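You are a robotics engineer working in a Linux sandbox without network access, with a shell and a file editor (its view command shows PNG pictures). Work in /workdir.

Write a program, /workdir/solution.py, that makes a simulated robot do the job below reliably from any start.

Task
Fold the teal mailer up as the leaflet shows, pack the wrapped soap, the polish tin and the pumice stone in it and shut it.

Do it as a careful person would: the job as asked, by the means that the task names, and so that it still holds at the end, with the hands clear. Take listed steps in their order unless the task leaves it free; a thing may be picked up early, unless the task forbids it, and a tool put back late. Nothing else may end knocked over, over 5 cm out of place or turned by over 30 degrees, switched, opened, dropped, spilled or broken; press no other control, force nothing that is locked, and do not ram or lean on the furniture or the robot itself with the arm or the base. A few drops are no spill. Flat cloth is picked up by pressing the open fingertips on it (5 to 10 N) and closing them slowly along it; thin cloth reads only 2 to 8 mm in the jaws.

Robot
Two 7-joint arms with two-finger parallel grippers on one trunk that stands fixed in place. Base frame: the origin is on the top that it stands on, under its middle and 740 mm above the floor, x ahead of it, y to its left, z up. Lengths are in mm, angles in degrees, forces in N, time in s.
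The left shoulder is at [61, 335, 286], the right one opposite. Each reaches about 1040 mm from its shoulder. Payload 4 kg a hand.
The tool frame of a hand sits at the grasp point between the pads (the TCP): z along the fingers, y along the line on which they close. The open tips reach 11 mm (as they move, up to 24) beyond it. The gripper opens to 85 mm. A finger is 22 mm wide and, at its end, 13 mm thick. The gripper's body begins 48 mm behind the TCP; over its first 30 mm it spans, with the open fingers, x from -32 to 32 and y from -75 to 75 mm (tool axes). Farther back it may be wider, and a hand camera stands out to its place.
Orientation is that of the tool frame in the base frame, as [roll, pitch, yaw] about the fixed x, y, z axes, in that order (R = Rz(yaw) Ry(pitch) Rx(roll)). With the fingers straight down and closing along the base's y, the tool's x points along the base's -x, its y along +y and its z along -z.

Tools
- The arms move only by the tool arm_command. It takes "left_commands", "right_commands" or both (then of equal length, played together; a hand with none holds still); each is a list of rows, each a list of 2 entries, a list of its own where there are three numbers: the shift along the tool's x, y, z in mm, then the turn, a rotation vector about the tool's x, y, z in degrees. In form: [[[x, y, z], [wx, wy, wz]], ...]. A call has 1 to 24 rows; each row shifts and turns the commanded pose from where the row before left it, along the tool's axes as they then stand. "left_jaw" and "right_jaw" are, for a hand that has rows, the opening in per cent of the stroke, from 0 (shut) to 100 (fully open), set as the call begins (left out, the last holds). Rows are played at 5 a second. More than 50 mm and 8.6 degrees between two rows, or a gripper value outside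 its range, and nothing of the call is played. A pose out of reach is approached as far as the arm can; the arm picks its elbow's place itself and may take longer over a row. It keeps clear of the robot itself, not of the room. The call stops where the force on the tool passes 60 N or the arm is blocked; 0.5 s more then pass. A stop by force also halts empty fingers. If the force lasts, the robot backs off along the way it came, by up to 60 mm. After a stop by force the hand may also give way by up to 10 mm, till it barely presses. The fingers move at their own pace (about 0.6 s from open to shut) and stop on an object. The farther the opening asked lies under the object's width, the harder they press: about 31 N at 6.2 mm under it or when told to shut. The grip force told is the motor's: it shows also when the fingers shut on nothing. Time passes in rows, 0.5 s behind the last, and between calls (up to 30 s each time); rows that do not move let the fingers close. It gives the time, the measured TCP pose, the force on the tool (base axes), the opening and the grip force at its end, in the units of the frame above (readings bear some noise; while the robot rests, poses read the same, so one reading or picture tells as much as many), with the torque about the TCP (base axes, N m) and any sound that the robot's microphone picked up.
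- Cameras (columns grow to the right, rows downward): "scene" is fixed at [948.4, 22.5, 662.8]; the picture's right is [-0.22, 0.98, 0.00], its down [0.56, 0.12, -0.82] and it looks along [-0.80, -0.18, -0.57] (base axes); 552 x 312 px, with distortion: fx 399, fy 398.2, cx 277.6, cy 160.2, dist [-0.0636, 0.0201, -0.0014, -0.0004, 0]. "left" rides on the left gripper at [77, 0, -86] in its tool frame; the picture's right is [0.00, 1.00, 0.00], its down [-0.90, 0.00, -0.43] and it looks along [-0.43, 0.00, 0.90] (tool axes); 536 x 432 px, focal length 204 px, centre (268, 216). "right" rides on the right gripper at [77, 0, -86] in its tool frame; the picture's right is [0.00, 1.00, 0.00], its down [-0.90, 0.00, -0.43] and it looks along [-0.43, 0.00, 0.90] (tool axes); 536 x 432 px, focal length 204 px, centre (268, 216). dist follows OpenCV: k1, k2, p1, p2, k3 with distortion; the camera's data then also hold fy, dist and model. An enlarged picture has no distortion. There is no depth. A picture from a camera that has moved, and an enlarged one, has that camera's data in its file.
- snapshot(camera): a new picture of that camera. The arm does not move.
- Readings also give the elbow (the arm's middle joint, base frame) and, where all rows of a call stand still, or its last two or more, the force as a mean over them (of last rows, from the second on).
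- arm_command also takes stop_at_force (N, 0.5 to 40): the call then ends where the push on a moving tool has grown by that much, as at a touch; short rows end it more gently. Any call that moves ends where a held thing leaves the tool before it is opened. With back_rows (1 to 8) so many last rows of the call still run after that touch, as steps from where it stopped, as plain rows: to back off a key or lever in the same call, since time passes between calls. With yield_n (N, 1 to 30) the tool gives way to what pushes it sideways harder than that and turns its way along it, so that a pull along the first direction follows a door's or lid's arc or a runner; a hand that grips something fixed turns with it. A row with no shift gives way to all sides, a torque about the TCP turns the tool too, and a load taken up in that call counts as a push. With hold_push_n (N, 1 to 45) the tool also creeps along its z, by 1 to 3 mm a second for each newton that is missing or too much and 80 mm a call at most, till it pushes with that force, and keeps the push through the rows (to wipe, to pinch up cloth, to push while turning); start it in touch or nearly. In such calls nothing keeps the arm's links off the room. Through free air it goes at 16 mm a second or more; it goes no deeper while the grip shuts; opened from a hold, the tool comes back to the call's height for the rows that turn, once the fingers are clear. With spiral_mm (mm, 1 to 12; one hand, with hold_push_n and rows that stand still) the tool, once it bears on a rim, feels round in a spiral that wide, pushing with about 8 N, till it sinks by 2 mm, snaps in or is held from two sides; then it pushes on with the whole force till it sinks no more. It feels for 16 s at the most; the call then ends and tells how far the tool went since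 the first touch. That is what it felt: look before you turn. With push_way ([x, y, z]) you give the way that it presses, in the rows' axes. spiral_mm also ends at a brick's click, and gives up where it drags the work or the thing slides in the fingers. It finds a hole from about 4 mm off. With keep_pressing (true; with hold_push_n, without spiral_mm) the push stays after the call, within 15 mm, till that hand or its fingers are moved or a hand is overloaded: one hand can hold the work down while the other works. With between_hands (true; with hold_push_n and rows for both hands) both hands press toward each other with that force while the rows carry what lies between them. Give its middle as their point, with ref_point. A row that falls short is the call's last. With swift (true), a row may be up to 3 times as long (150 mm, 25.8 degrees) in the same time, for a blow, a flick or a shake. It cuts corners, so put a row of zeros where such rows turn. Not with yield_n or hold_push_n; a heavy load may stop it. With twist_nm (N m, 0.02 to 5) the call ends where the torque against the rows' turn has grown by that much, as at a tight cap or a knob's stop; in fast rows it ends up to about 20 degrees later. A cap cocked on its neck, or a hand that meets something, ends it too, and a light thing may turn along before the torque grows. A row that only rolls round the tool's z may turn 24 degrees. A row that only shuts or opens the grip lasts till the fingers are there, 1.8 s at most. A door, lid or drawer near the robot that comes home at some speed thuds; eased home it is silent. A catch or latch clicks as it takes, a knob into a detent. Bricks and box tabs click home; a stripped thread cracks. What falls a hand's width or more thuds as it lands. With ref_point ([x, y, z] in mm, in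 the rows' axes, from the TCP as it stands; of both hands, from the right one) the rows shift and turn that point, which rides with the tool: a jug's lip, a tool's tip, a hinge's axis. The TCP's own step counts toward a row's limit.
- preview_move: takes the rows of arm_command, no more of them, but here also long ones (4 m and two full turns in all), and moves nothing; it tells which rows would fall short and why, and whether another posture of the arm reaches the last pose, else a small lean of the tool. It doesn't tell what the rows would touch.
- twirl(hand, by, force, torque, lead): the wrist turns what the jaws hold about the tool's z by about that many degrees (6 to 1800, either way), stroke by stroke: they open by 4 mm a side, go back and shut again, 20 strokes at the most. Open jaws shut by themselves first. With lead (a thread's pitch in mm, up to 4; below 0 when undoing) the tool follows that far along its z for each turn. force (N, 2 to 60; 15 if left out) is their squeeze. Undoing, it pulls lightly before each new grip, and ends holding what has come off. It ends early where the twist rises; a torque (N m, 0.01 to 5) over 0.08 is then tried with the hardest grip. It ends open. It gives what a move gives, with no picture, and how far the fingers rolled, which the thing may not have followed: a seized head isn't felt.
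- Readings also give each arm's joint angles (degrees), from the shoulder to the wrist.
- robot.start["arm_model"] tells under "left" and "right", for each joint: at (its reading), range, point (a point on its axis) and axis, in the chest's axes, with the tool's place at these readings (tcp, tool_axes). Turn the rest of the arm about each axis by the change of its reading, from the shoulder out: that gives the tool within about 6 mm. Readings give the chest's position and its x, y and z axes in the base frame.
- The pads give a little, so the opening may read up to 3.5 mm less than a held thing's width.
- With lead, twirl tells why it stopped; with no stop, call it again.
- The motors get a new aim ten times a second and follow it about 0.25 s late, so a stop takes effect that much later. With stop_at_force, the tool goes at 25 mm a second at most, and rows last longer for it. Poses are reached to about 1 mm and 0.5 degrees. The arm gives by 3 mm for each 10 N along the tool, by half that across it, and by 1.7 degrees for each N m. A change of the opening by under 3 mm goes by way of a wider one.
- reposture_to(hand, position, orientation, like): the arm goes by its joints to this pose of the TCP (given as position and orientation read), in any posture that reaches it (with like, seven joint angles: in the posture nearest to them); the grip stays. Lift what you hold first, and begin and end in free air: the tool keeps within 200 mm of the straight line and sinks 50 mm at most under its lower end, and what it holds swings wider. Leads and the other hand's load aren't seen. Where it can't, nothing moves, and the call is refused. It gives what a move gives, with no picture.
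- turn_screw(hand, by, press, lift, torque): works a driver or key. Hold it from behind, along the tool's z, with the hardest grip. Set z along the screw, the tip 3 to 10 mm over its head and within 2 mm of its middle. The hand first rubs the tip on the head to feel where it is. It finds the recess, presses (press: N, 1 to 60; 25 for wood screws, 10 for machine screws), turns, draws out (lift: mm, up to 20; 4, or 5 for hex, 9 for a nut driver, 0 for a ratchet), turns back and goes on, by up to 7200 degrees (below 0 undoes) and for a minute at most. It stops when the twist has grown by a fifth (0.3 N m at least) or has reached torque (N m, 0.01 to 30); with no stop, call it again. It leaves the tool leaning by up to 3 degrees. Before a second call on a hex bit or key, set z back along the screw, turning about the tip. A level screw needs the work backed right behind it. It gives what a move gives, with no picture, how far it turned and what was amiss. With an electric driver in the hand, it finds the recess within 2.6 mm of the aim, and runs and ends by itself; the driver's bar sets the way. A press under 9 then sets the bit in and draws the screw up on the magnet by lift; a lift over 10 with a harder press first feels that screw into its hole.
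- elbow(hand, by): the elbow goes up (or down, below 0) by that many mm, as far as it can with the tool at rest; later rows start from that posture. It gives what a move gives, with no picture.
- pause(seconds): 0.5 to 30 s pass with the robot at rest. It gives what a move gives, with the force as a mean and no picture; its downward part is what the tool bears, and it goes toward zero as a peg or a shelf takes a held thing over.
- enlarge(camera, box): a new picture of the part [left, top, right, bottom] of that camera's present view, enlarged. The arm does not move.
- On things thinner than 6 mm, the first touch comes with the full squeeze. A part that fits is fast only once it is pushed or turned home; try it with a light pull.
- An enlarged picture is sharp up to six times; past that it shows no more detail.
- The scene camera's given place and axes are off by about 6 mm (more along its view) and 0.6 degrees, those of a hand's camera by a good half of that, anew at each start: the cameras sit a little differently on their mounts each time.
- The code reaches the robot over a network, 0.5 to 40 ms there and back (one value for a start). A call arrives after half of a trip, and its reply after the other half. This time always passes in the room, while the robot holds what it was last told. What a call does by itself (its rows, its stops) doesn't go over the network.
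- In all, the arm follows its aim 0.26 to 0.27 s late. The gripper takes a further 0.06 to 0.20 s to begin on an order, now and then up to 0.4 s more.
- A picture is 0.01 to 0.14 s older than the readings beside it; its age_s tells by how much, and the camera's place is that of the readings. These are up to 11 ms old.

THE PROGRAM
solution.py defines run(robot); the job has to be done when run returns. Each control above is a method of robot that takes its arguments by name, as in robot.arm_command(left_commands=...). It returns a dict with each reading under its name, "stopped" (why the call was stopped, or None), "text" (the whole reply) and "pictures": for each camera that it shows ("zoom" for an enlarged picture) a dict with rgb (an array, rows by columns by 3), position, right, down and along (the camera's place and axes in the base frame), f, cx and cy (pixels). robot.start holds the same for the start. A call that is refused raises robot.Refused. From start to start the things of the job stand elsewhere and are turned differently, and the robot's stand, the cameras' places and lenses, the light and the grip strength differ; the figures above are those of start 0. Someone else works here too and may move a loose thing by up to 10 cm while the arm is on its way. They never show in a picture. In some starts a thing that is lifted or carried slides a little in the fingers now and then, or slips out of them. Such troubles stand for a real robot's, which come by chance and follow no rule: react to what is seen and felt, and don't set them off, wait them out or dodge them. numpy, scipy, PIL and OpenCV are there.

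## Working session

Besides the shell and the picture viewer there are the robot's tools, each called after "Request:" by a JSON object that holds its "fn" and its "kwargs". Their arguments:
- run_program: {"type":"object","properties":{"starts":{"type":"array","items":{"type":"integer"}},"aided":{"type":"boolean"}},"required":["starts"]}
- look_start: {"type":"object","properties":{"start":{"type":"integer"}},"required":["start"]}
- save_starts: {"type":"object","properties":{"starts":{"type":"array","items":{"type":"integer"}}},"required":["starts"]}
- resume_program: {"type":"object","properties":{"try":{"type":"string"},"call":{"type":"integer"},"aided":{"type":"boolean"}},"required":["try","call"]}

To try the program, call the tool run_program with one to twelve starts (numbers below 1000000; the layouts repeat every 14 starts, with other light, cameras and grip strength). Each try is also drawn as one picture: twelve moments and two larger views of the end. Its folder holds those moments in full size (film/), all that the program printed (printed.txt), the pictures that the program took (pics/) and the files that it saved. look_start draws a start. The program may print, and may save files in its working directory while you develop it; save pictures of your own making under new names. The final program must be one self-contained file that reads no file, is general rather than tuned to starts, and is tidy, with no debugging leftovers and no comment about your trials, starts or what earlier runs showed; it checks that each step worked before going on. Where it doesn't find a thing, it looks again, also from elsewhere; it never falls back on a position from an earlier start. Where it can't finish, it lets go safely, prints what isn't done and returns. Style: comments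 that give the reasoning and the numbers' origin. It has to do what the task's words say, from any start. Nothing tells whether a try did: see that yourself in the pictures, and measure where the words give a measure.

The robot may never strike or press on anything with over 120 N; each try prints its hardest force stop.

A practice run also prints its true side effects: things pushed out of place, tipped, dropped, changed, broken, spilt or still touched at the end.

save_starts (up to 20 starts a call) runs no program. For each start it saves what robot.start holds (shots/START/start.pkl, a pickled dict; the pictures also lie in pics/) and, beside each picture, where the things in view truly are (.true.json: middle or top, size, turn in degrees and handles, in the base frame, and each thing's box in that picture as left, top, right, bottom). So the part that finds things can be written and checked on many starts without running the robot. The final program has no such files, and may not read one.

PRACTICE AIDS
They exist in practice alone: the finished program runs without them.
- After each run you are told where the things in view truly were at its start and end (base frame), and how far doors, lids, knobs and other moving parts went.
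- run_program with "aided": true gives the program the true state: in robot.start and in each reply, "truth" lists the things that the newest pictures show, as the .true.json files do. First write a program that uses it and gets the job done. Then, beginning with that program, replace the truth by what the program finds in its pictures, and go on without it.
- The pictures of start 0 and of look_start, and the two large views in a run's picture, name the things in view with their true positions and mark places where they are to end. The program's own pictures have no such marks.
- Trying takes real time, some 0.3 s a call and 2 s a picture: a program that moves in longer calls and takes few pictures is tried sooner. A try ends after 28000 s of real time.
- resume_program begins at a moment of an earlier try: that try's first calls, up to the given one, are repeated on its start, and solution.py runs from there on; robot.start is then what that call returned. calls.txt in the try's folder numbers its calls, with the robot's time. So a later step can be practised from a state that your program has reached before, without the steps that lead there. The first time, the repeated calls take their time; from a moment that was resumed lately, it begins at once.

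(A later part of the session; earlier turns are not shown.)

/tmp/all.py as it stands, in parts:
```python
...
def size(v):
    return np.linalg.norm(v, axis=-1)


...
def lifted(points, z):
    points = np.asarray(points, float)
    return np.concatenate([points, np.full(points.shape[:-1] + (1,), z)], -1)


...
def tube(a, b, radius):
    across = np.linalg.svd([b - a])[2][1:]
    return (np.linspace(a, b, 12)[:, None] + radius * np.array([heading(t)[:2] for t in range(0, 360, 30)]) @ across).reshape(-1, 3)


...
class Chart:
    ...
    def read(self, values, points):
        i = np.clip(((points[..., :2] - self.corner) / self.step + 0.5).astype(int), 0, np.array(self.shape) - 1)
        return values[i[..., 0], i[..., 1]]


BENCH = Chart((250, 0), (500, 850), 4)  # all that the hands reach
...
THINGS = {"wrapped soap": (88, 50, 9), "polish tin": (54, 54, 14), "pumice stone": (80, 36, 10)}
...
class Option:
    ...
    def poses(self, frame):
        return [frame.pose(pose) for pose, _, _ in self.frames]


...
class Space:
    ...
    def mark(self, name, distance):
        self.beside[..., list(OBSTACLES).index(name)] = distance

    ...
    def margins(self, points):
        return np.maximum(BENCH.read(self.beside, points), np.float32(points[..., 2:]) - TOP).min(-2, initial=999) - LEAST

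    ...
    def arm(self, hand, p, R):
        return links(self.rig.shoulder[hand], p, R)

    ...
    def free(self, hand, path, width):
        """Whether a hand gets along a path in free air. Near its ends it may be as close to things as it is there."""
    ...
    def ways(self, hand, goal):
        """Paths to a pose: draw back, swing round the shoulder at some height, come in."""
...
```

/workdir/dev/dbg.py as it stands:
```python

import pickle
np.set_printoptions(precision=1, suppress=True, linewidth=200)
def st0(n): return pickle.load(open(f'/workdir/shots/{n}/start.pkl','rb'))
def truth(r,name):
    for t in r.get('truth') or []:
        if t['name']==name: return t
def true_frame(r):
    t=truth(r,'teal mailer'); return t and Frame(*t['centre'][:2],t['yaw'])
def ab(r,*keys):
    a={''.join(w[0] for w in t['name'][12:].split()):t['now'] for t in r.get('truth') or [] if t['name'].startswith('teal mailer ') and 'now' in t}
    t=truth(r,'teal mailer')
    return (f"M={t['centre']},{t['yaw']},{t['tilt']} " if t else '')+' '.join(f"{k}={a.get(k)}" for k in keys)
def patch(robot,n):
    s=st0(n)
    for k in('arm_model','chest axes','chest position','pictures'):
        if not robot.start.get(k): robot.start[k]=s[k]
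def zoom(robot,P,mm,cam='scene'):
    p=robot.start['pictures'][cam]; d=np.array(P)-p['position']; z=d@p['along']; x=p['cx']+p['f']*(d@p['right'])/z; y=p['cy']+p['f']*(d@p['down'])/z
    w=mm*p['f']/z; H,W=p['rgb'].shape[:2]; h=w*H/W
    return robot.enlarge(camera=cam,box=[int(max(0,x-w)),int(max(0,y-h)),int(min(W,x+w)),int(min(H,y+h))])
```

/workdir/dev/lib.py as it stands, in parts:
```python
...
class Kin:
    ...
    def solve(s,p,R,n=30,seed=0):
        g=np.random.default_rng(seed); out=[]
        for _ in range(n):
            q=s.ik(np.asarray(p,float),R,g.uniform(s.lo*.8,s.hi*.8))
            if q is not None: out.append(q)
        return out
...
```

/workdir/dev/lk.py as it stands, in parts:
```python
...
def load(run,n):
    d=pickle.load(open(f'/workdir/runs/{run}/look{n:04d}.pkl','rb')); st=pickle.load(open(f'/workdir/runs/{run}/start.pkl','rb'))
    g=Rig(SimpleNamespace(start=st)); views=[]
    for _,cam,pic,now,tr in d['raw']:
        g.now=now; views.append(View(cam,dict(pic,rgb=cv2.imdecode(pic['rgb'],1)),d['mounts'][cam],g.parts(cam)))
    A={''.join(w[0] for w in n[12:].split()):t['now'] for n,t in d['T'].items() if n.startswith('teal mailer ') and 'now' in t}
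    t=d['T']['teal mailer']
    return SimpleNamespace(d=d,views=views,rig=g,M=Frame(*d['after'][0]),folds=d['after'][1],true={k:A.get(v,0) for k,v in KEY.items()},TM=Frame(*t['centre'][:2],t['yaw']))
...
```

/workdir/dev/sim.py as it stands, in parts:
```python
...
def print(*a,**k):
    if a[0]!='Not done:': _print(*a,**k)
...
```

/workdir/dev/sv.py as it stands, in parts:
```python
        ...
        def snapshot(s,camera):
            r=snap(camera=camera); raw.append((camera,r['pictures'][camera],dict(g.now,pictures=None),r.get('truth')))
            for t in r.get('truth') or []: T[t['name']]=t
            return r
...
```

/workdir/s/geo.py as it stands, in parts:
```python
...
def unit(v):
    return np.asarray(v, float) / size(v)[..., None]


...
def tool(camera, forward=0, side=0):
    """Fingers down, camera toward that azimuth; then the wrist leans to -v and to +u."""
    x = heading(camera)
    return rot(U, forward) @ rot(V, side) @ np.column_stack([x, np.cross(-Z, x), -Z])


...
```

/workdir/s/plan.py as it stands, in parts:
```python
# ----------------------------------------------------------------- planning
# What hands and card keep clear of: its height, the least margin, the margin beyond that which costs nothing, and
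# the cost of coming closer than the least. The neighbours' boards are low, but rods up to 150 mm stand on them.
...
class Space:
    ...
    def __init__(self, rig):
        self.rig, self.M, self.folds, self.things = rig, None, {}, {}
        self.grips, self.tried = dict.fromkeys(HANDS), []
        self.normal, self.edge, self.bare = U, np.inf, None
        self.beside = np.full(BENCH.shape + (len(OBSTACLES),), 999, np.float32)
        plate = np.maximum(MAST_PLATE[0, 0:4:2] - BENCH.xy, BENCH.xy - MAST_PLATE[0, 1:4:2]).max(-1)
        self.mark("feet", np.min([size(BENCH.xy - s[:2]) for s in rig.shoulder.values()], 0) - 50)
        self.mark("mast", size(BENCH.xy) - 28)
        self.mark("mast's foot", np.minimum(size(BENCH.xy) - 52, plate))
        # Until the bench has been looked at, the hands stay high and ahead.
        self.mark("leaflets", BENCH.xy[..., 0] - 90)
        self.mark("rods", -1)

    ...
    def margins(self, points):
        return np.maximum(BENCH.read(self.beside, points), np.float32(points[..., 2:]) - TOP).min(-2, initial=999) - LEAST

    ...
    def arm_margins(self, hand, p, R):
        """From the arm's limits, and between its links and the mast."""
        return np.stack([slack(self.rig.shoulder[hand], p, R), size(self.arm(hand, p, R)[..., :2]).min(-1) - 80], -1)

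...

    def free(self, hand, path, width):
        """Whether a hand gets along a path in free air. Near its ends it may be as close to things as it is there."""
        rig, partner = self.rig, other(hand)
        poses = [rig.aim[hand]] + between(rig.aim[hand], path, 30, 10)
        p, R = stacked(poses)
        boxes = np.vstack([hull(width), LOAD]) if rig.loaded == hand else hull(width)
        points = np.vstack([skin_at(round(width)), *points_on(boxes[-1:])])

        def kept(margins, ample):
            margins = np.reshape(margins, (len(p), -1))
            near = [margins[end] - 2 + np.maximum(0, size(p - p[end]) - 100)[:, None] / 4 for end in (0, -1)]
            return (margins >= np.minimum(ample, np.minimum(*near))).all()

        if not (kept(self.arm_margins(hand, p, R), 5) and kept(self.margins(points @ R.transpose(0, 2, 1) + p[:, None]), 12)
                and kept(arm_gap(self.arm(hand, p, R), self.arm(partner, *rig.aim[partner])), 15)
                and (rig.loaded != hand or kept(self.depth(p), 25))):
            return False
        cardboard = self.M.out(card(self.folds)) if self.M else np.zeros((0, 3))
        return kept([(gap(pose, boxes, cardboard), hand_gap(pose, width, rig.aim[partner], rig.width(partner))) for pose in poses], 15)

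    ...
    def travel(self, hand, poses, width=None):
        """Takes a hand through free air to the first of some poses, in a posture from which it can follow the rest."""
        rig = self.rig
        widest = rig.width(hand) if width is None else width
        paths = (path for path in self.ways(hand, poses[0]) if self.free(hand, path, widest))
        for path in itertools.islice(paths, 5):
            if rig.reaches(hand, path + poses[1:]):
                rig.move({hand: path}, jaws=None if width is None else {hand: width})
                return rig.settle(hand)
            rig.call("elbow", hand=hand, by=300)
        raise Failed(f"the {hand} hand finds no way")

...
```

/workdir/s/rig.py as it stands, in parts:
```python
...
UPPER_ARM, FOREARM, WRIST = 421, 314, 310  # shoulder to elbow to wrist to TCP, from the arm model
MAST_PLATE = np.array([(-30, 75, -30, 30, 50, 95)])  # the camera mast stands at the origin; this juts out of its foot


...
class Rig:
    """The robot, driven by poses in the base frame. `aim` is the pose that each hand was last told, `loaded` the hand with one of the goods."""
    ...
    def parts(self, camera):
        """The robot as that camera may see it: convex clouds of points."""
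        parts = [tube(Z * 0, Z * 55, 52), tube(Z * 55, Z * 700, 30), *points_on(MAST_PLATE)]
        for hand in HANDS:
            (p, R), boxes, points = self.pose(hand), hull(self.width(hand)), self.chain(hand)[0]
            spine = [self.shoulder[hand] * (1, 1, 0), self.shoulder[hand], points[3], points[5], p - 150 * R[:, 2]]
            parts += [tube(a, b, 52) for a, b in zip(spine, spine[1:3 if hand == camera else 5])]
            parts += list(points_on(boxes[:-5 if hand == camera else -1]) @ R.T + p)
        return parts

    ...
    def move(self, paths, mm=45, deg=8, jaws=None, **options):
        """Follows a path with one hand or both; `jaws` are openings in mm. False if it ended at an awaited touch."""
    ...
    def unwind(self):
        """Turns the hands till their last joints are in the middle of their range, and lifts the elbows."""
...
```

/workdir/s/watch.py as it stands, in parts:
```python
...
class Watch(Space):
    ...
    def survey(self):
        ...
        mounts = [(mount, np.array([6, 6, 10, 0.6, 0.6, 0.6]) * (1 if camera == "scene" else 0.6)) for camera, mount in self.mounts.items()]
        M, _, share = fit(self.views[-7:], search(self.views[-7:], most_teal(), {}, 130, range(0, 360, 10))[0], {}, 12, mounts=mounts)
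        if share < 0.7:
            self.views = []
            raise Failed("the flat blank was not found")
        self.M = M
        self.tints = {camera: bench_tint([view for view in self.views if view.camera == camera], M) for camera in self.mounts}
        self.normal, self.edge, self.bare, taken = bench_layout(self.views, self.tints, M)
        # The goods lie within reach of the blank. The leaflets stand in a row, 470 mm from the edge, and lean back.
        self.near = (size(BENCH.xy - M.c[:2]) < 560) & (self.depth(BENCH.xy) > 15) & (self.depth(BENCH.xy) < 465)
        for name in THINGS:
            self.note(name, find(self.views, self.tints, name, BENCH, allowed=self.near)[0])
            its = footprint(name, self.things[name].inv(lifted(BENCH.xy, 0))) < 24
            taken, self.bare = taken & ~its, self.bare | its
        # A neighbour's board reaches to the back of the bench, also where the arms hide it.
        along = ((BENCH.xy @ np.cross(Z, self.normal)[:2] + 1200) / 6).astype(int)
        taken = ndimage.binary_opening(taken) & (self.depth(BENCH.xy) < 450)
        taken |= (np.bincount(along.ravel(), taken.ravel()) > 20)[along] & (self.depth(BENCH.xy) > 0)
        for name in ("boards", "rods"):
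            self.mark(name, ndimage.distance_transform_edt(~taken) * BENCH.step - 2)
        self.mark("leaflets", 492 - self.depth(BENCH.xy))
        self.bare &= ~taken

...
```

Request:
{"fn": "run_program", "kwargs": {"starts": [11]}}

```text
start 11: the program ran to its end; ended at 25 s after 21 calls; force stops 0; side effects: none; picture: runs/060_start11/film.png
truly, at the start (base frame, mm): teal mailer middle [258.0, -1.0, 2.0], turned 102.0 degrees; wrapped soap middle [321.0, 319.0, 9.0], turned -66.0 degrees; teal mailer inside top [254.0, -2.0, 3.0], turned 102.0 degrees; polish tin middle [186.0, 361.0, 9.0], turned -163.0 degrees; pumice stone middle [4.0, 225.0, 9.0], turned -121.0 degrees; heater flange middle [285.0, 695.0, 94.0], turned 90.0 degrees; brass thumb nut middle [345.0, 565.0, 18.0], turned 90.0 degrees; teal mailer front wall middle [343.0, 16.0, 2.0], turned to 0.0 degrees (shut 90.0, open 0.0); teal mailer right front ear middle [316.0, 139.0, 2.0], turned to -0.0 degrees (shut 90.0, open 0.0); terminal cap middle [345.0, 500.0, 13.0], turned 90.0 degrees; anode seal middle [280.0, 565.0, 16.0], turned 90.0 degrees; teal mailer left front ear middle [367.0, -106.0, 2.0], turned to -0.0 degrees (shut 90.0, open 0.0); terminal cap middle [345.0, 445.0, 13.0], turned 90.0 degrees; clamp bar middle [282.0, 473.0, 14.0], turned 90.0 degrees; teal mailer right outer wall middle [231.0, 130.0, 2.0], turned to -0.0 degrees (shut 90.0, open 0.0); teal mailer right wall top middle [224.0, 163.0, 2.0], turned to 0.0 degrees (shut 90.0, open 0.0)
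truly, at the end (base frame, mm): teal mailer middle [258.0, -1.0, 2.0], turned 102.0 degrees; wrapped soap middle [321.0, 319.0, 9.0], turned -66.0 degrees; teal mailer inside top [254.0, -2.0, 3.0], turned 102.0 degrees; polish tin middle [186.0, 361.0, 9.0], turned -163.0 degrees; pumice stone middle [4.0, 225.0, 9.0], turned -121.0 degrees; teal mailer right back ear middle [149.0, 104.0, 2.0], turned to 0.0 degrees (shut 90.0, open 0.0); teal mailer right inner wall middle [217.0, 196.0, 2.0], turned to 0.0 degrees (shut 90.0, open 0.0); teal mailer right wall top middle [224.0, 163.0, 2.0], turned to 0.0 degrees (shut 90.0, open 0.0); teal mailer right lid wing middle [65.0, 76.0, 2.0], turned to 0.0 degrees (shut 90.0, open 0.0); teal mailer right outer wall middle [231.0, 130.0, 2.0], turned to -0.0 degrees (shut 90.0, open 0.0); teal mailer right front ear middle [316.0, 139.0, 2.0], turned to -0.0 degrees (shut 90.0, open 0.0); heater flange middle [285.0, 695.0, 94.0], turned 90.0 degrees; teal mailer back wall middle [173.0, -19.0, 2.0], turned to -0.0 degrees (shut 90.0, open 0.0); teal mailer lid middle [89.0, -36.0, 2.0], turned to -0.0 degrees (shut 90.0, open 0.0); brass thumb nut middle [345.0, 565.0, 18.0], turned 90.0 degrees; heating element middle [205.0, 510.0, 68.0], turned 90.0 degrees
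truly, parts that move: teal mailer front wall turns from 90 (shut) to 0 (open) degrees: 0 at the start, 0 to 0 on the way, 0 at the end; teal mailer right front ear turns from 90 (shut) to 0 (open) degrees: -0 at the start, -0 to -0 on the way, -0 at the end; teal mailer left front ear turns from 90 (shut) to 0 (open) degrees: -0 at the start, -0 to -0 on the way, -0 at the end; teal mailer right outer wall turns from 90 (shut) to 0 (open) degrees: -0 at the start, -0 to -0 on the way, -0 at the end; teal mailer right wall top turns from 90 (shut) to 0 (open) degrees: 0 at the start, 0 to 0 on the way, 0 at the end; teal mailer back wall turns from 90 (shut) to 0 (open) degrees: -0 at the start, -0 to -0 on the way, -0 at the end; teal mailer left outer wall turns from 90 (shut) to 0 (open) degrees: -0 at the start, -0 to -0 on the way, -0 at the end; teal mailer left wall top turns from 90 (shut) to 0 (open) degrees: 0 at the start, 0 to 0 on the way, 0 at the end
, -4.3]
left_elbow: [117.5, 408.2, 692.8]
right_position
right [116. 184. 166.] elbow [ 66. -85. 629.] mastd 81.0 model 95.0 F [ 0. -0.  0.] [90. 35. 10. 84. -6. 61. 12.]
(25, 225, 120) right hand would fall short: row 1 (row 1: the arm would meet the other arm; short by 110.0 mm and 0.0 degrees; no clear posture reaches the last pose from here; it does with the tool turned by [11.0, -11.0, 0.0] degrees about the base axes)
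F a pose was out of reach time: 16.6
left_position: [351.0, 600.3, 300.0]
left_orientation: [-179.9, -0.1, 44.7]
left_ft_force: [0.4, -0.3, -0.1]
left_moment: [0.03, 0.03, 0.06]
left_width: 85.4
left_grasp_force: 0.1
left_joint angles: [-51.0, 13.4, -10.2, 92.7, 2.6, 74.0, -4.3]
left_elbow: [117.5, 408.2, 692.8]
right_positi
right [116. 184. 166.] elbow [ 66. -85. 629.] mastd 81.0 model 95.0 F [ 0. -0. -0.] [90. 35. 10. 84. -6. 61. 12.]
(4, 225, 120) right hand would fall short: row 1 (row 1: the arm would meet the other arm; short by 128.0 mm and 0.0 degrees; no clear posture reaches the last pose from here; it does with the tool turned by [15.0, 0.0, 0.0] degrees about the base axes)
F a pose was out of reach time: 17.3
left_position: [351.1, 600.3, 300.0]
left_orientation: [-179.9, -0.1, 44.7]
left_ft_force: [0.8, 0.4, -0.7]
left_moment: [0.0, 0.03, -0.03]
left_width: 85.4
left_grasp_force: 0.1
left_joint angles: [-51.0, 13.4, -10.2, 92.7, 2.6, 74.0, -4.3]
left_elbow: [117.5, 408.2, 692.8]
right_positio
right [116. 184. 166.] elbow [ 66. -85. 629.] mastd 81.0 model 95.0 F [ 0.  0. -0.] [90. 35. 10. 84. -6. 61. 12.]
(4, 225, 60) right hand would fall short: row 1 (row 1: the arm would meet the other arm; short by 159.0 mm and 0.0 degrees; no clear posture reaches the last pose from here; it does with the tool turned by [15.0, 0.0, 0.0] degrees about the base axes)
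F a pose was out of reach time: 18.1
left_position: [351.0, 600.3, 300.1]
left_orientation: [-179.9, -0.1, 44.7]
left_ft_force: [-0.3, -0.2, -0.5]
left_moment: [-0.02, 0.0, 0.01]
left_width: 85.4
left_grasp_force: 0.1
left_joint angles: [-51.0, 13.4, -10.2, 92.7, 2.6, 74.0, -4.3]
left_elbow: [117.5, 408.2, 692.8]
right_posit
right [116. 184. 166.] elbow [ 66. -85. 629.] mastd 81.0 model 95.0 F [-0. -1.  0.] [90. 35. 10. 84. -6. 61. 12.]
right [116. 184. 166.] elbow [-46. -59. 592.] mastd 6.0 model 95.0 F [ 0. -1.  1.] [113.  43.  52.  85. -35.  69.  35.]
right [116. 184. 166.] elbow [270. -76. 550.] mastd 193.0 model 95.0 F [ 1. -0. -0.] [ 52.  52. -64.  82.  47.  75. -29.]
```

```bash
cd /workdir; head -c 2500 runs/060_start11/printed.txt | grep -v "^left_\|^right_" | cut -c1-250; ls runs/060_start11 runs/060_start11/film runs/060_start11/pics
```

```text
right [301.   0. 250.] elbow [ 107. -211.  686.] mastd 219.0 model 243.0 F [ 1. -0. -0.] [72. 17. 24. 98. -8. 66.  4.]
(150, 150, 200) every row is in reach
right [149. 150. 201.] elbow [  79. -122.  652.] mastd 107.0 model 120.0 F [-1.  0.  1.] [86. 30. 11. 87. -6. 64. 16.]
(100, 200, 150) right hand would fall short: row 1 (row 1: the arm would meet the other arm; short by 28.0 mm and 0.0 degrees; no clear posture reaches the last pose from here; it does with the tool turned by [0.0, 15.0, 0.0] degrees about the base a
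F a pose was out of reach time: 14.2
right [116. 184. 166.] elbow [ 66. -85. 629.] mastd 81.0 model 95.0 F [0. 1. 0.] [90. 35. 10. 84. -6. 61. 12.]
(70, 225, 130) right hand would fall short: row 1 (row 1: the arm would meet the other arm; short by 71.0 mm and 0.0 degrees; no clear posture reaches the last pose from here; it does with the tool turned by [21.0, 21.0, 0.0] degrees about the base a
F a pose was out of reach time: 15.0
right [116. 184. 166.] elbow [ 66. -85. 629.] mastd 81.0 model 95.0 F [ 1. -1. -1.] [90. 35. 10. 84. -6. 61. 12.]
(45, 225, 120) right hand would fall short: row 1 (row 1: the arm would meet the other arm; short by 94.0 mm and 0.0 degrees; no clear posture reaches the last pose from here; it does with the tool turned by [30.0, 0.0, 0.0] degrees about the base ax
F a pose was out of reach time: 15.8
right [116. 184. 166.] elbow [ 66. -85. 629.] mastd 81.0 model 95.0 F [ 0. -0.  0.] [90. 35. 10. 84. -6. 61. 12.]
(25, 225, 120) right hand would fall short: row 1 (row 1: the arm would meet the other arm; short by 110.0 mm and 0.0 degrees; no clear post
runs/060_start11:
calls.txt
film
film.png
pics
printed.txt
solution.py

runs/060_start11/film:
00_0s.png
01_5s.png
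02_5s.png
03_12s.png
04_12s.png
05_18s.png
06_18s.png
07_25s.png
08_25s.png
09_25s.png
10_25s.png
11_25s.png

runs/060_start11/pics:
000_left.json
000_left.png
000_right.json
000_right.png
000_scene.json
000_scene.png
025_scene.json
025_scene.png
```

View /workdir/runs/060_start11/film.png

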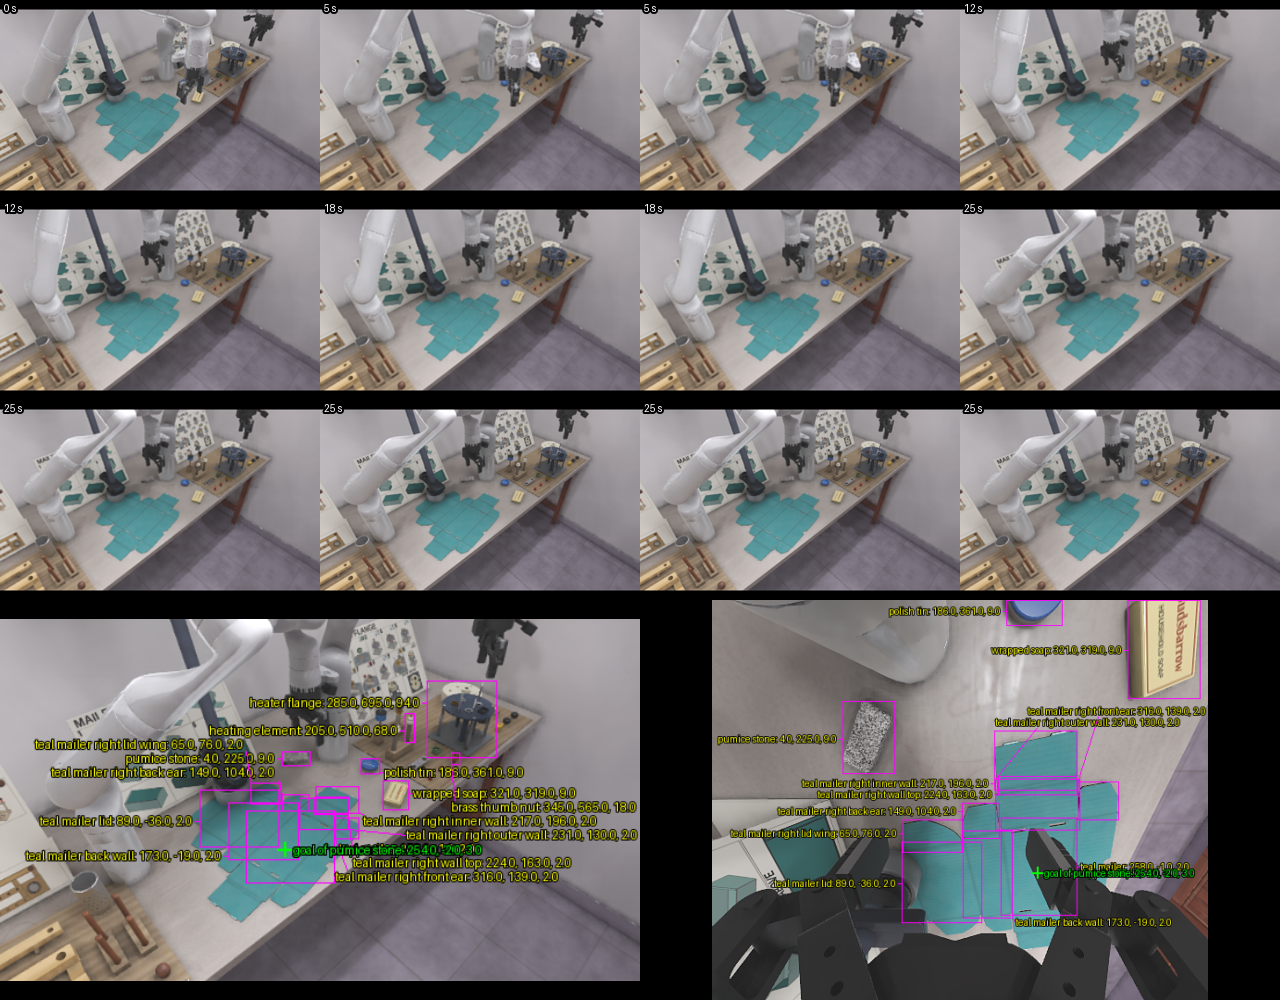

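```bash
cd /workdir; cat > /tmp/e1.py <<'E'
def run(robot):
    rig=Rig(robot); rig.unwind()
    def aimR(z):
        z=unit(np.array(z,float)); x=unit(Z-z*z[2]); return np.column_stack([x,np.cross(z,x),z])
    rig.move({'left':[((np.array([350,600,300.])),tool(45))],'right':[(np.array([420,-200,300.]),tool(100))]})
    rig.move({'right':[(np.array([400,-200,380.]),aimR([-0.6,0.6,-0.6])),(np.array([330,-200,480.]),aimR([-0.8,0.6,0.3]))]})
    robot.snapshot(camera='right')
    rig.move({'right':[(np.array([400,-200,380.]),aimR([-0.6,0.6,-0.6])),(np.array([200,100,300.]),aimR([-0.7,0.5,-0.4]))]})
    robot.snapshot(camera='right')
    print([t for t in robot.start['truth'] if 'leaf' in t['name']])
E
./mk s/geo.py s/rig.py /tmp/e1.py
```

```text
built
```

Request:
{"fn": "run_program", "kwargs": {"starts": [11], "aided": true}}

```text
start 11: the program ran to its end; ended at 16 s after 8 calls; force stops 0; side effects: none; picture: runs/061_start11/film.png
truly, at the start (base frame, mm): teal mailer middle [258.0, -1.0, 2.0], turned 102.0 degrees; wrapped soap middle [321.0, 319.0, 9.0], turned -66.0 degrees; teal mailer inside top [254.0, -2.0, 3.0], turned 102.0 degrees; polish tin middle [186.0, 361.0, 9.0], turned -163.0 degrees; pumice stone middle [4.0, 225.0, 9.0], turned -121.0 degrees; heater flange middle [285.0, 695.0, 94.0], turned 90.0 degrees; brass thumb nut middle [345.0, 565.0, 18.0], turned 90.0 degrees; teal mailer front wall middle [343.0, 16.0, 2.0], turned to 0.0 degrees (shut 90.0, open 0.0); teal mailer right front ear middle [316.0, 139.0, 2.0], turned to -0.0 degrees (shut 90.0, open 0.0); terminal cap middle [345.0, 500.0, 13.0], turned 90.0 degrees; anode seal middle [280.0, 565.0, 16.0], turned 90.0 degrees; teal mailer left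 front ear middle [367.0, -106.0, 2.0], turned to -0.0 degrees (shut 90.0, open 0.0); terminal cap middle [345.0, 445.0, 13.0], turned 90.0 degrees; clamp bar middle [282.0, 473.0, 14.0], turned 90.0 degrees; teal mailer right outer wall middle [231.0, 130.0, 2.0], turned to -0.0 degrees (shut 90.0, open 0.0); teal mailer right wall top middle [224.0, 163.0, 2.0], turned to 0.0 degrees (shut 90.0, open 0.0)
truly, at the end (base frame, mm): teal mailer middle [258.0, -1.0, 2.0], turned 102.0 degrees; wrapped soap middle [321.0, 319.0, 9.0], turned -66.0 degrees; teal mailer inside top [254.0, -2.0, 3.0], turned 102.0 degrees; polish tin middle [186.0, 361.0, 9.0], turned -163.0 degrees; pumice stone middle [4.0, 225.0, 9.0], turned -121.0 degrees; heater flange middle [285.0, 695.0, 94.0], turned 90.0 degrees; brass thumb nut middle [345.0, 565.0, 18.0], turned 90.0 degrees; heating element middle [205.0, 510.0, 68.0], turned 90.0 degrees; anode seal middle [280.0, 565.0, 16.0], turned 90.0 degrees; teal mailer right outer wall middle [231.0, 130.0, 2.0], turned to -0.0 degrees (shut 90.0, open 0.0); teal mailer right back ear middle [149.0, 104.0, 2.0], turned to 0.0 degrees (shut 90.0, open 0.0); terminal cap middle [345.0, 500.0, 13.0], turned 90.0 degrees; teal mailer right wall top middle [224.0, 163.0, 2.0], turned to 0.0 degrees (shut 90.0, open 0.0); heating element middle [205.0, 445.0, 68.0], turned 90.0 degrees; teal mailer right inner wall middle [217.0, 196.0, 2.0], turned to 0.0 degrees (shut 90.0, open 0.0); clamp bar middle [282.0, 473.0, 14.0], turned 90.0 degrees
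truly, parts that move: teal mailer front wall turns from 90 (shut) to 0 (open) degrees: 0 at the start, 0 to 0 on the way, 0 at the end; teal mailer right front ear turns from 90 (shut) to 0 (open) degrees: -0 at the start, -0 to -0 on the way, -0 at the end; teal mailer left front ear turns from 90 (shut) to 0 (open) degrees: -0 at the start, -0 to -0 on the way, -0 at the end; teal mailer right outer wall turns from 90 (shut) to 0 (open) degrees: -0 at the start, -0 to -0 on the way, -0 at the end; teal mailer right wall top turns from 90 (shut) to 0 (open) degrees: 0 at the start, 0 to 0 on the way, 0 at the end; teal mailer left inner wall turns from 90 (shut) to 0 (open) degrees: 0 at the start, 0 to 0 on the way, 0 at the end; teal mailer left wall top turns from 90 (shut) to 0 (open) degrees: 0 at the start, 0 to 0 on the way, 0 at the end; teal mailer left outer wall turns from 90 (shut) to 0 (open) degrees: -0 at the start, -0 to -0 on the way, -0 at the end
[]
```

```bash
cd /workdir; ls runs/061_start11/pics; python3 - <<'E'
import cv2,json,glob,numpy as np
ims=[]
for f in sorted(glob.glob('runs/061_start11/pics/*_right.png'))[1:]:
    im=cv2.resize(cv2.imread(f),None,fx=1.4,fy=1.4); c=json.load(open(f[:-4]+'.json'))
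    A=np.array([c['right'],c['down'],c['along']]); 
    def pr(p):
        d=A@(np.array(p,float)-c['position']); return (int((d[0]/d[2]*c['f']+c['cx'])*1.4),int((d[1]/d[2]*c['f']+c['cy'])*1.4)) if d[2]>0 else (-9,-9)
    for z in range(0,1100,100): cv2.circle(im,pr((0,0,z)),2,(0,0,255),-1); cv2.putText(im,str(z),pr((0,0,z)),0,.4,(0,0,255))
    for y in (100,225,400):
      for x in (-40,-80,-120,-160,-200): cv2.circle(im,pr((x,y,0)),2,(255,0,0),-1)
    ims.append(im)
cv2.imwrite('/tmp/m.png',np.hstack(ims))
E
```

```text
000_left.json
000_left.png
000_right.json
000_right.png
000_scene.json
000_scene.png
008_right.json
008_right.png
010_right.json
010_right.png
```

View /tmp/m.png

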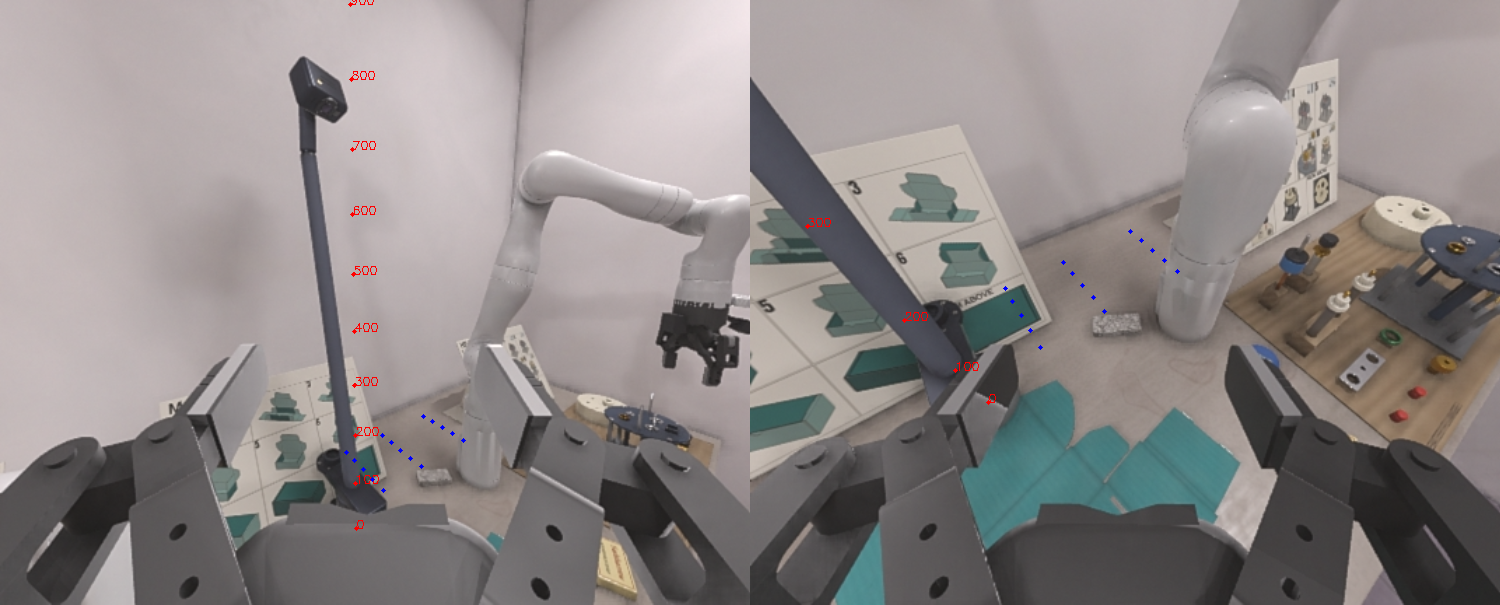

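```bash
cd /workdir; python3 - <<'E'
import json,numpy as np
def cam(f):
    c=json.load(open('runs/061_start11/pics/'+f+'.json')); A=np.array([c['right'],c['down'],c['along']])
    return np.array(c['position']),lambda x,y:A.T@np.array([(x/1.4-c['cx'])/c['f'],(y/1.4-c['cy'])/c['f'],1])
p1,r1=cam('008_right'); p2,r2=cam('010_right')
# mast centre line in each picture
n1=np.cross(r1(309,155),r1(349,480)); n2=np.cross(r2(10,150),r2(200,350))
for z in (100,300,500,700):
    print(z,np.linalg.solve([n1,n2,[0,0,1]],[n1@p1,n2@p2,z]).round(), 'y=0:',np.linalg.solve([n1,[0,1,0],[0,0,1]],[n1@p1,0,z]).round(),np.linalg.solve([n2,[0,1,0],[0,0,1]],[n2@p2,0,z]).round())
def tri(a,b):
    t=np.linalg.lstsq(np.column_stack([r1(*a),-r2(*b)]),p2-p1,rcond=None)[0]; return (p1+t[0]*r1(*a)).round(),(p2+t[1]*r2(*b)).round()
print('leaf foot',tri((386,472),(302,322)),'top',tri((352,357),(211,126)))
d=r2(302,322); print(p2-d*p2[2]/d[2])
print('radius',np.linalg.norm(p1[:2]-[-50,0])*9/1.4/204)
E
```

```text
100 [-32.   2. 100.] y=0: [-27.   0. 100.] [-39.   0. 100.]
300 [-59.  -6. 300.] y=0: [-70.   0. 300.] [-38.   0. 300.]
500 [-86. -13. 500.] y=0: [-112.    0.  500.] [-37.   0. 500.]
700 [-113.  -21.  700.] y=0: [-155.    0.  700.] [-36.   0. 700.]
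leaf foot (array([-75., 136.,   6.]), array([-72., 137.,   4.])) top (array([-231.,  140.,  256.]), array([-233.,  142.,  263.]))
[-74.61982592 137.76913191   0.        ]
radius 16.758768377390112
```

```bash
cd /workdir; cat > dev/ed.py <<'E'
import re
def sub(f,a,b,n=1):
    s=open(f).read(); assert s.count(a)>=1,(f,a); assert n==0 or s.count(a)==n,(f,a,s.count(a)); open(f,'w').write(s.replace(a,b))
def cut(f,a,b,new):
    s=open(f).read(); i=s.index(a); j=s.index(b,i) if b else len(s); open(f,'w').write(s[:i]+new+s[j:])
G,R,E_,P,W,H,S=[f'/workdir/s/{n}.py' for n in 'geo rig eyes plan watch handle steps'.split()]
E
python3 - <<'E'
exec(open('dev/ed.py').read())
sub(R,'''MAST_PLATE = np.array([(-30, 75, -30, 30, 50, 95)])  # the camera mast stands at the origin; this juts out of its foot
''','''MAST_PLATE = np.array([(-30, 75, -30, 30, 50, 95)])  # a camera mast has its foot at the origin; this juts out of it


def from_mast(points):
    """The level distance from the mast's middle, which leans back. Nothing may get behind it."""
    return np.hypot(np.maximum(0, points[..., 0] + 20 + 0.13 * points[..., 2]), points[..., 1])
''')
sub(R,'tube(Z * 55, Z * 700, 30)','tube(np.array([-25, 0, 55]), np.array([-115, 0, 700]), 30)')
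cut(P,'# What hands and card keep','LOAD =','''# What hands and card keep clear of: its height, how much it leans away, the least margin, the margin beyond that which
# costs nothing, and the cost of coming closer than the least. The neighbours' boards are low, but rods up to 150 mm
# stand on them. Goods that are in the way can be set aside.
OBSTACLES = {
    "feet": (350, 0, 8, 25, np.inf), "mast": (900, 0, 8, 25, np.inf), "mast's foot": (95, 0, 5, 20, np.inf),
    "leaflets": (900, 0.4, 5, 20, np.inf), "boards": (35, 0, 3, 15, np.inf), "rods": (165, 0, 0, 25, 1.5),
    **{name: (18, 0, 3, 12, 1.2) for name in THINGS},
}
TOP, LEAN, LEAST, AMPLE, PRICE = np.array(list(OBSTACLES.values()), np.float32).T
''')
sub(P,'self.mark("mast", size(BENCH.xy) - 28)','self.mark("mast", from_mast(lifted(BENCH.xy, 50)) - 22)')
sub(P,'self.mark("leaflets", BENCH.xy[..., 0] - 90)','self.mark("leaflets", BENCH.xy[..., 0] - 170)')
sub(P,'''        return np.maximum(BENCH.read(self.beside, points), np.float32(points[..., 2:]) - TOP).min(-2, initial=999) - LEAST''','''        z = np.float32(points[..., 2:])
        return np.maximum(BENCH.read(self.beside, points) + z * LEAN, z - TOP).min(-2, initial=999) - LEAST''')
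sub(P,'size(self.arm(hand, p, R)[..., :2]).min(-1) - 80','from_mast(self.arm(hand, p, R)).min(-1) - 78')
sub(W,'492 - self.depth','482 - self.depth')
sub(W,'The leaflets stand in a row, 470 mm from the edge, and lean back.','The leaflets stand in a row, 482 mm from the edge.')
sub(P,'''    def free(self, hand, path, width):
        """Whether a hand gets along a path in free air. Near its ends it may be as close to things as it is there."""''','''    def free(self, hand, path, width, care):
        """Whether a hand gets along a path with that share of its margins. Near the ends it may be as close to things as it is there."""''')
sub(P,'np.minimum(ample, np.minimum(*near))','np.minimum(ample * care, np.minimum(*near))')
sub(P,'paths = (path for path in self.ways(hand, poses[0]) if self.free(hand, path, widest))','paths = (path for care in (1, 0.3) for path in self.ways(hand, poses[0]) if self.free(hand, path, widest, care))')
E
cat dev/world.py | head -30
```

```text
# builds offline worlds from saved surveys
import glob,sys
for f in ('geo','rig','eyes','plan','watch'): exec(open(f'/workdir/s/{f}.py').read())
exec(open('/workdir/dev/dbg.py').read())
ims=[]
for n in range(int(sys.argv[1]),14,2):
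    st,raw=pickle.load(open(glob.glob(f'/workdir/runs/05[56]_start{n}/views.pkl')[0],'rb'))
    g=Rig(SimpleNamespace(start=st)); w=Watch(g); it=iter(raw)
    def snap(camera=None):
        cam,pic,rd,tr=next(it); g.now=rd; return w.view(cam,pic)
    w.snap=snap; g.unwind=lambda:None; w.round_trip=lambda *a:[snap() for _ in range(len(raw)-3)]
    w.survey()
    st=dict(st,pictures={'scene':st['pictures']['scene']})
    pickle.dump((st,dict(g.now,pictures=None),dict(normal=w.normal,edge=w.edge,bare=w.bare,near=w.near,beside=w.beside),w.M.row[0],{k:f.row[0] for k,f in w.things.items()}),open(f'/workdir/dev/w{n}.pkl','wb'))
    rgb=np.dstack([blend(w.views,[v.rgb[...,k] for v in w.views],BENCH,0)[0] for k in range(3)])
    for k,col in ((4,(120,0,0)),(3,(0,0,120)),(0,(0,0,0))): m=w.beside[...,k]<0; rgb[m]=rgb[m]*.5+col
    rgb[abs(w.depth(BENCH.xy))<2.5]=(0,255,0)
    ims.append(rgb[::-1,::-1][40:])
```

```bash
cd /workdir; export OMP_NUM_THREADS=1; python3 dev/world.py 0 >/dev/null & python3 dev/world.py 1 > /dev/null; wait; (timeout 520 python3 dev/sim.py 0 2 4 6 > /tmp/a.txt 2>&1; ) & timeout 520 python3 dev/sim.py 11 7 5 > /tmp/b.txt 2>&1; wait; cat /tmp/a.txt /tmp/b.txt | cut -c1-190
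```

```text
Still running in the background as job /tmp/bash_jobs.1000/50a2f7e65a9c (pid 7191).
```

```bash
cat /tmp/bash_jobs.1000/50a2f7e65a9c/stdout
```

```text
== layout 0 [ 136. -167.   48.]
  lift the front wall    1.21 r 15s carryL(0.2)->[181, -212, 48]
  fold the front wall    1.68 r 28s  soap->[-202, -154] carryL(0.2)->[196, -137, 48]
  raise the back wall    0.63 r 49s h tin->[134, 206] stone->[134, 206] carryR(0.0)->[246, -144, 0]
  fold the back wall     0.61 l 5s carryR(-0.2)->[245, -109, 0]
  ld the first front ear 0.35 l 10s carryL(0.2)->[217, -81, 105]
  old the first back ear 1.65 r 76s carryR(0.4)->[243, -74, 90] carryL(0.2)->[243, -74, -15]
  d the second front ear 0.10 r 18s carryL(0.0)->[251, -47, 105]
Could not pack the wrapped soap: the right hand finds no way
Could not pack the wrapped soap: the right hand finds no way
Could not pack the wrapped soap: the right hand finds no way
Could not pack the wrapped soap: the right hand finds no way
  pack the wrapped soap  1.48 r 5s
  cpu 236 robot 491
== layout 2 [ 203. -387.   98.]
  lift the front wall    2.00 l 9s
  fold the front wall    1.36 l 4s
Could not raise the back wall: the pumice stone can't be set aside
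  raise the back wall    4.35 r 53s  soap->[-34, -610] h tin->[110, -610]
Could not raise the back wall: the pumice stone can't be set aside
  raise the back wall    4.15 r 17s
Could not raise the back wall: the pumice stone can't be set aside
  raise the back wall    4.15 r 19s
Could not raise the back wall: the pumice stone can't be set aside
  raise the back wall    4.15 r 17s
  cpu 119 robot 114
== layout 4 [242. -51.  87.]
  lift the front wall    3.52 r 11s
  raise the back wall    0.47 r 19s carryR(0.0)->[347, -72, 105]
  fold the back wall     0.30 l 4s carryR(-0.2)->[347, -72, 90]
  ld the first front ear 0.10 l 4s carryR(0.0)->[321, -72, 90]
  ld the second back ear 1.22 r 53s carryL(-0.2)->[321, 24, 90]
  cpu 137 robot 458
== layout 11 [257.  -1. 102.]
  lift the front wall    2.68 l 10s
  raise the back wall    0.46 r 16s carryR(0.0)->[348, -72, 105]
  fold the back wall     0.30 l 4s carryR(-0.2)->[348, -72, 90]
  ld the first front ear 0.10 l 4s carryR(0.0)->[322, -72, 90]
  ld the second back ear 1.22 r 56s carryL(-0.2)->[322, 24, 90]
  pack the polish tin    2.19 r 1s
  cpu 137 robot 470
== layout 7 [ 166. -194.   46.]
  lift the front wall    0.93 r 14s carryL(0.2)->[196, -194, 46]
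  fold the front wall    2.14 r 15s carryL(0.2)->[226, -179, 46]
Could not raise the back wall: the mailer can't be brought to its place
  raise the back wall    2.78 r 30s
Could not raise the back wall: the mailer can't be brought to its place
  raise the back wall    2.78 r 30s
Could not raise the back wall: the mailer can't be brought to its place
  raise the back wall    2.78 r 30s
Could not raise the back wall: the mailer can't be brought to its place
  raise the back wall    2.78 r 30s
  cpu 153 robot 107
== layout 5 [237.  23.  84.]
  lift the front wall    3.79 l 11s
  raise the back wall    0.42 r 34s carryR(0.5)->[322, 24, 75] carryR(-0.2)->[374, 0, 90]
  fold the back wall     0.30 l 4s carryR(-0.2)->[348, -72, 90]
  ld the first front ear 0.10 l 5s carryR(0.0)->[322, -72, 90]
  ld the second back ear 1.22 r 55s carryL(-0.2)->[322, 24, 90]
Could not pack the pumice stone: the pumice stone can't be set aside
Could not pack the pumice stone: the pumice stone can't be set aside
Could not pack the pumice stone: the pumice stone can't be set aside
Could not pack the pumice stone: the pumice stone can't be set aside
  cpu 146 robot 355
```

```bash
cd /workdir; ./b
```

```text
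built
```

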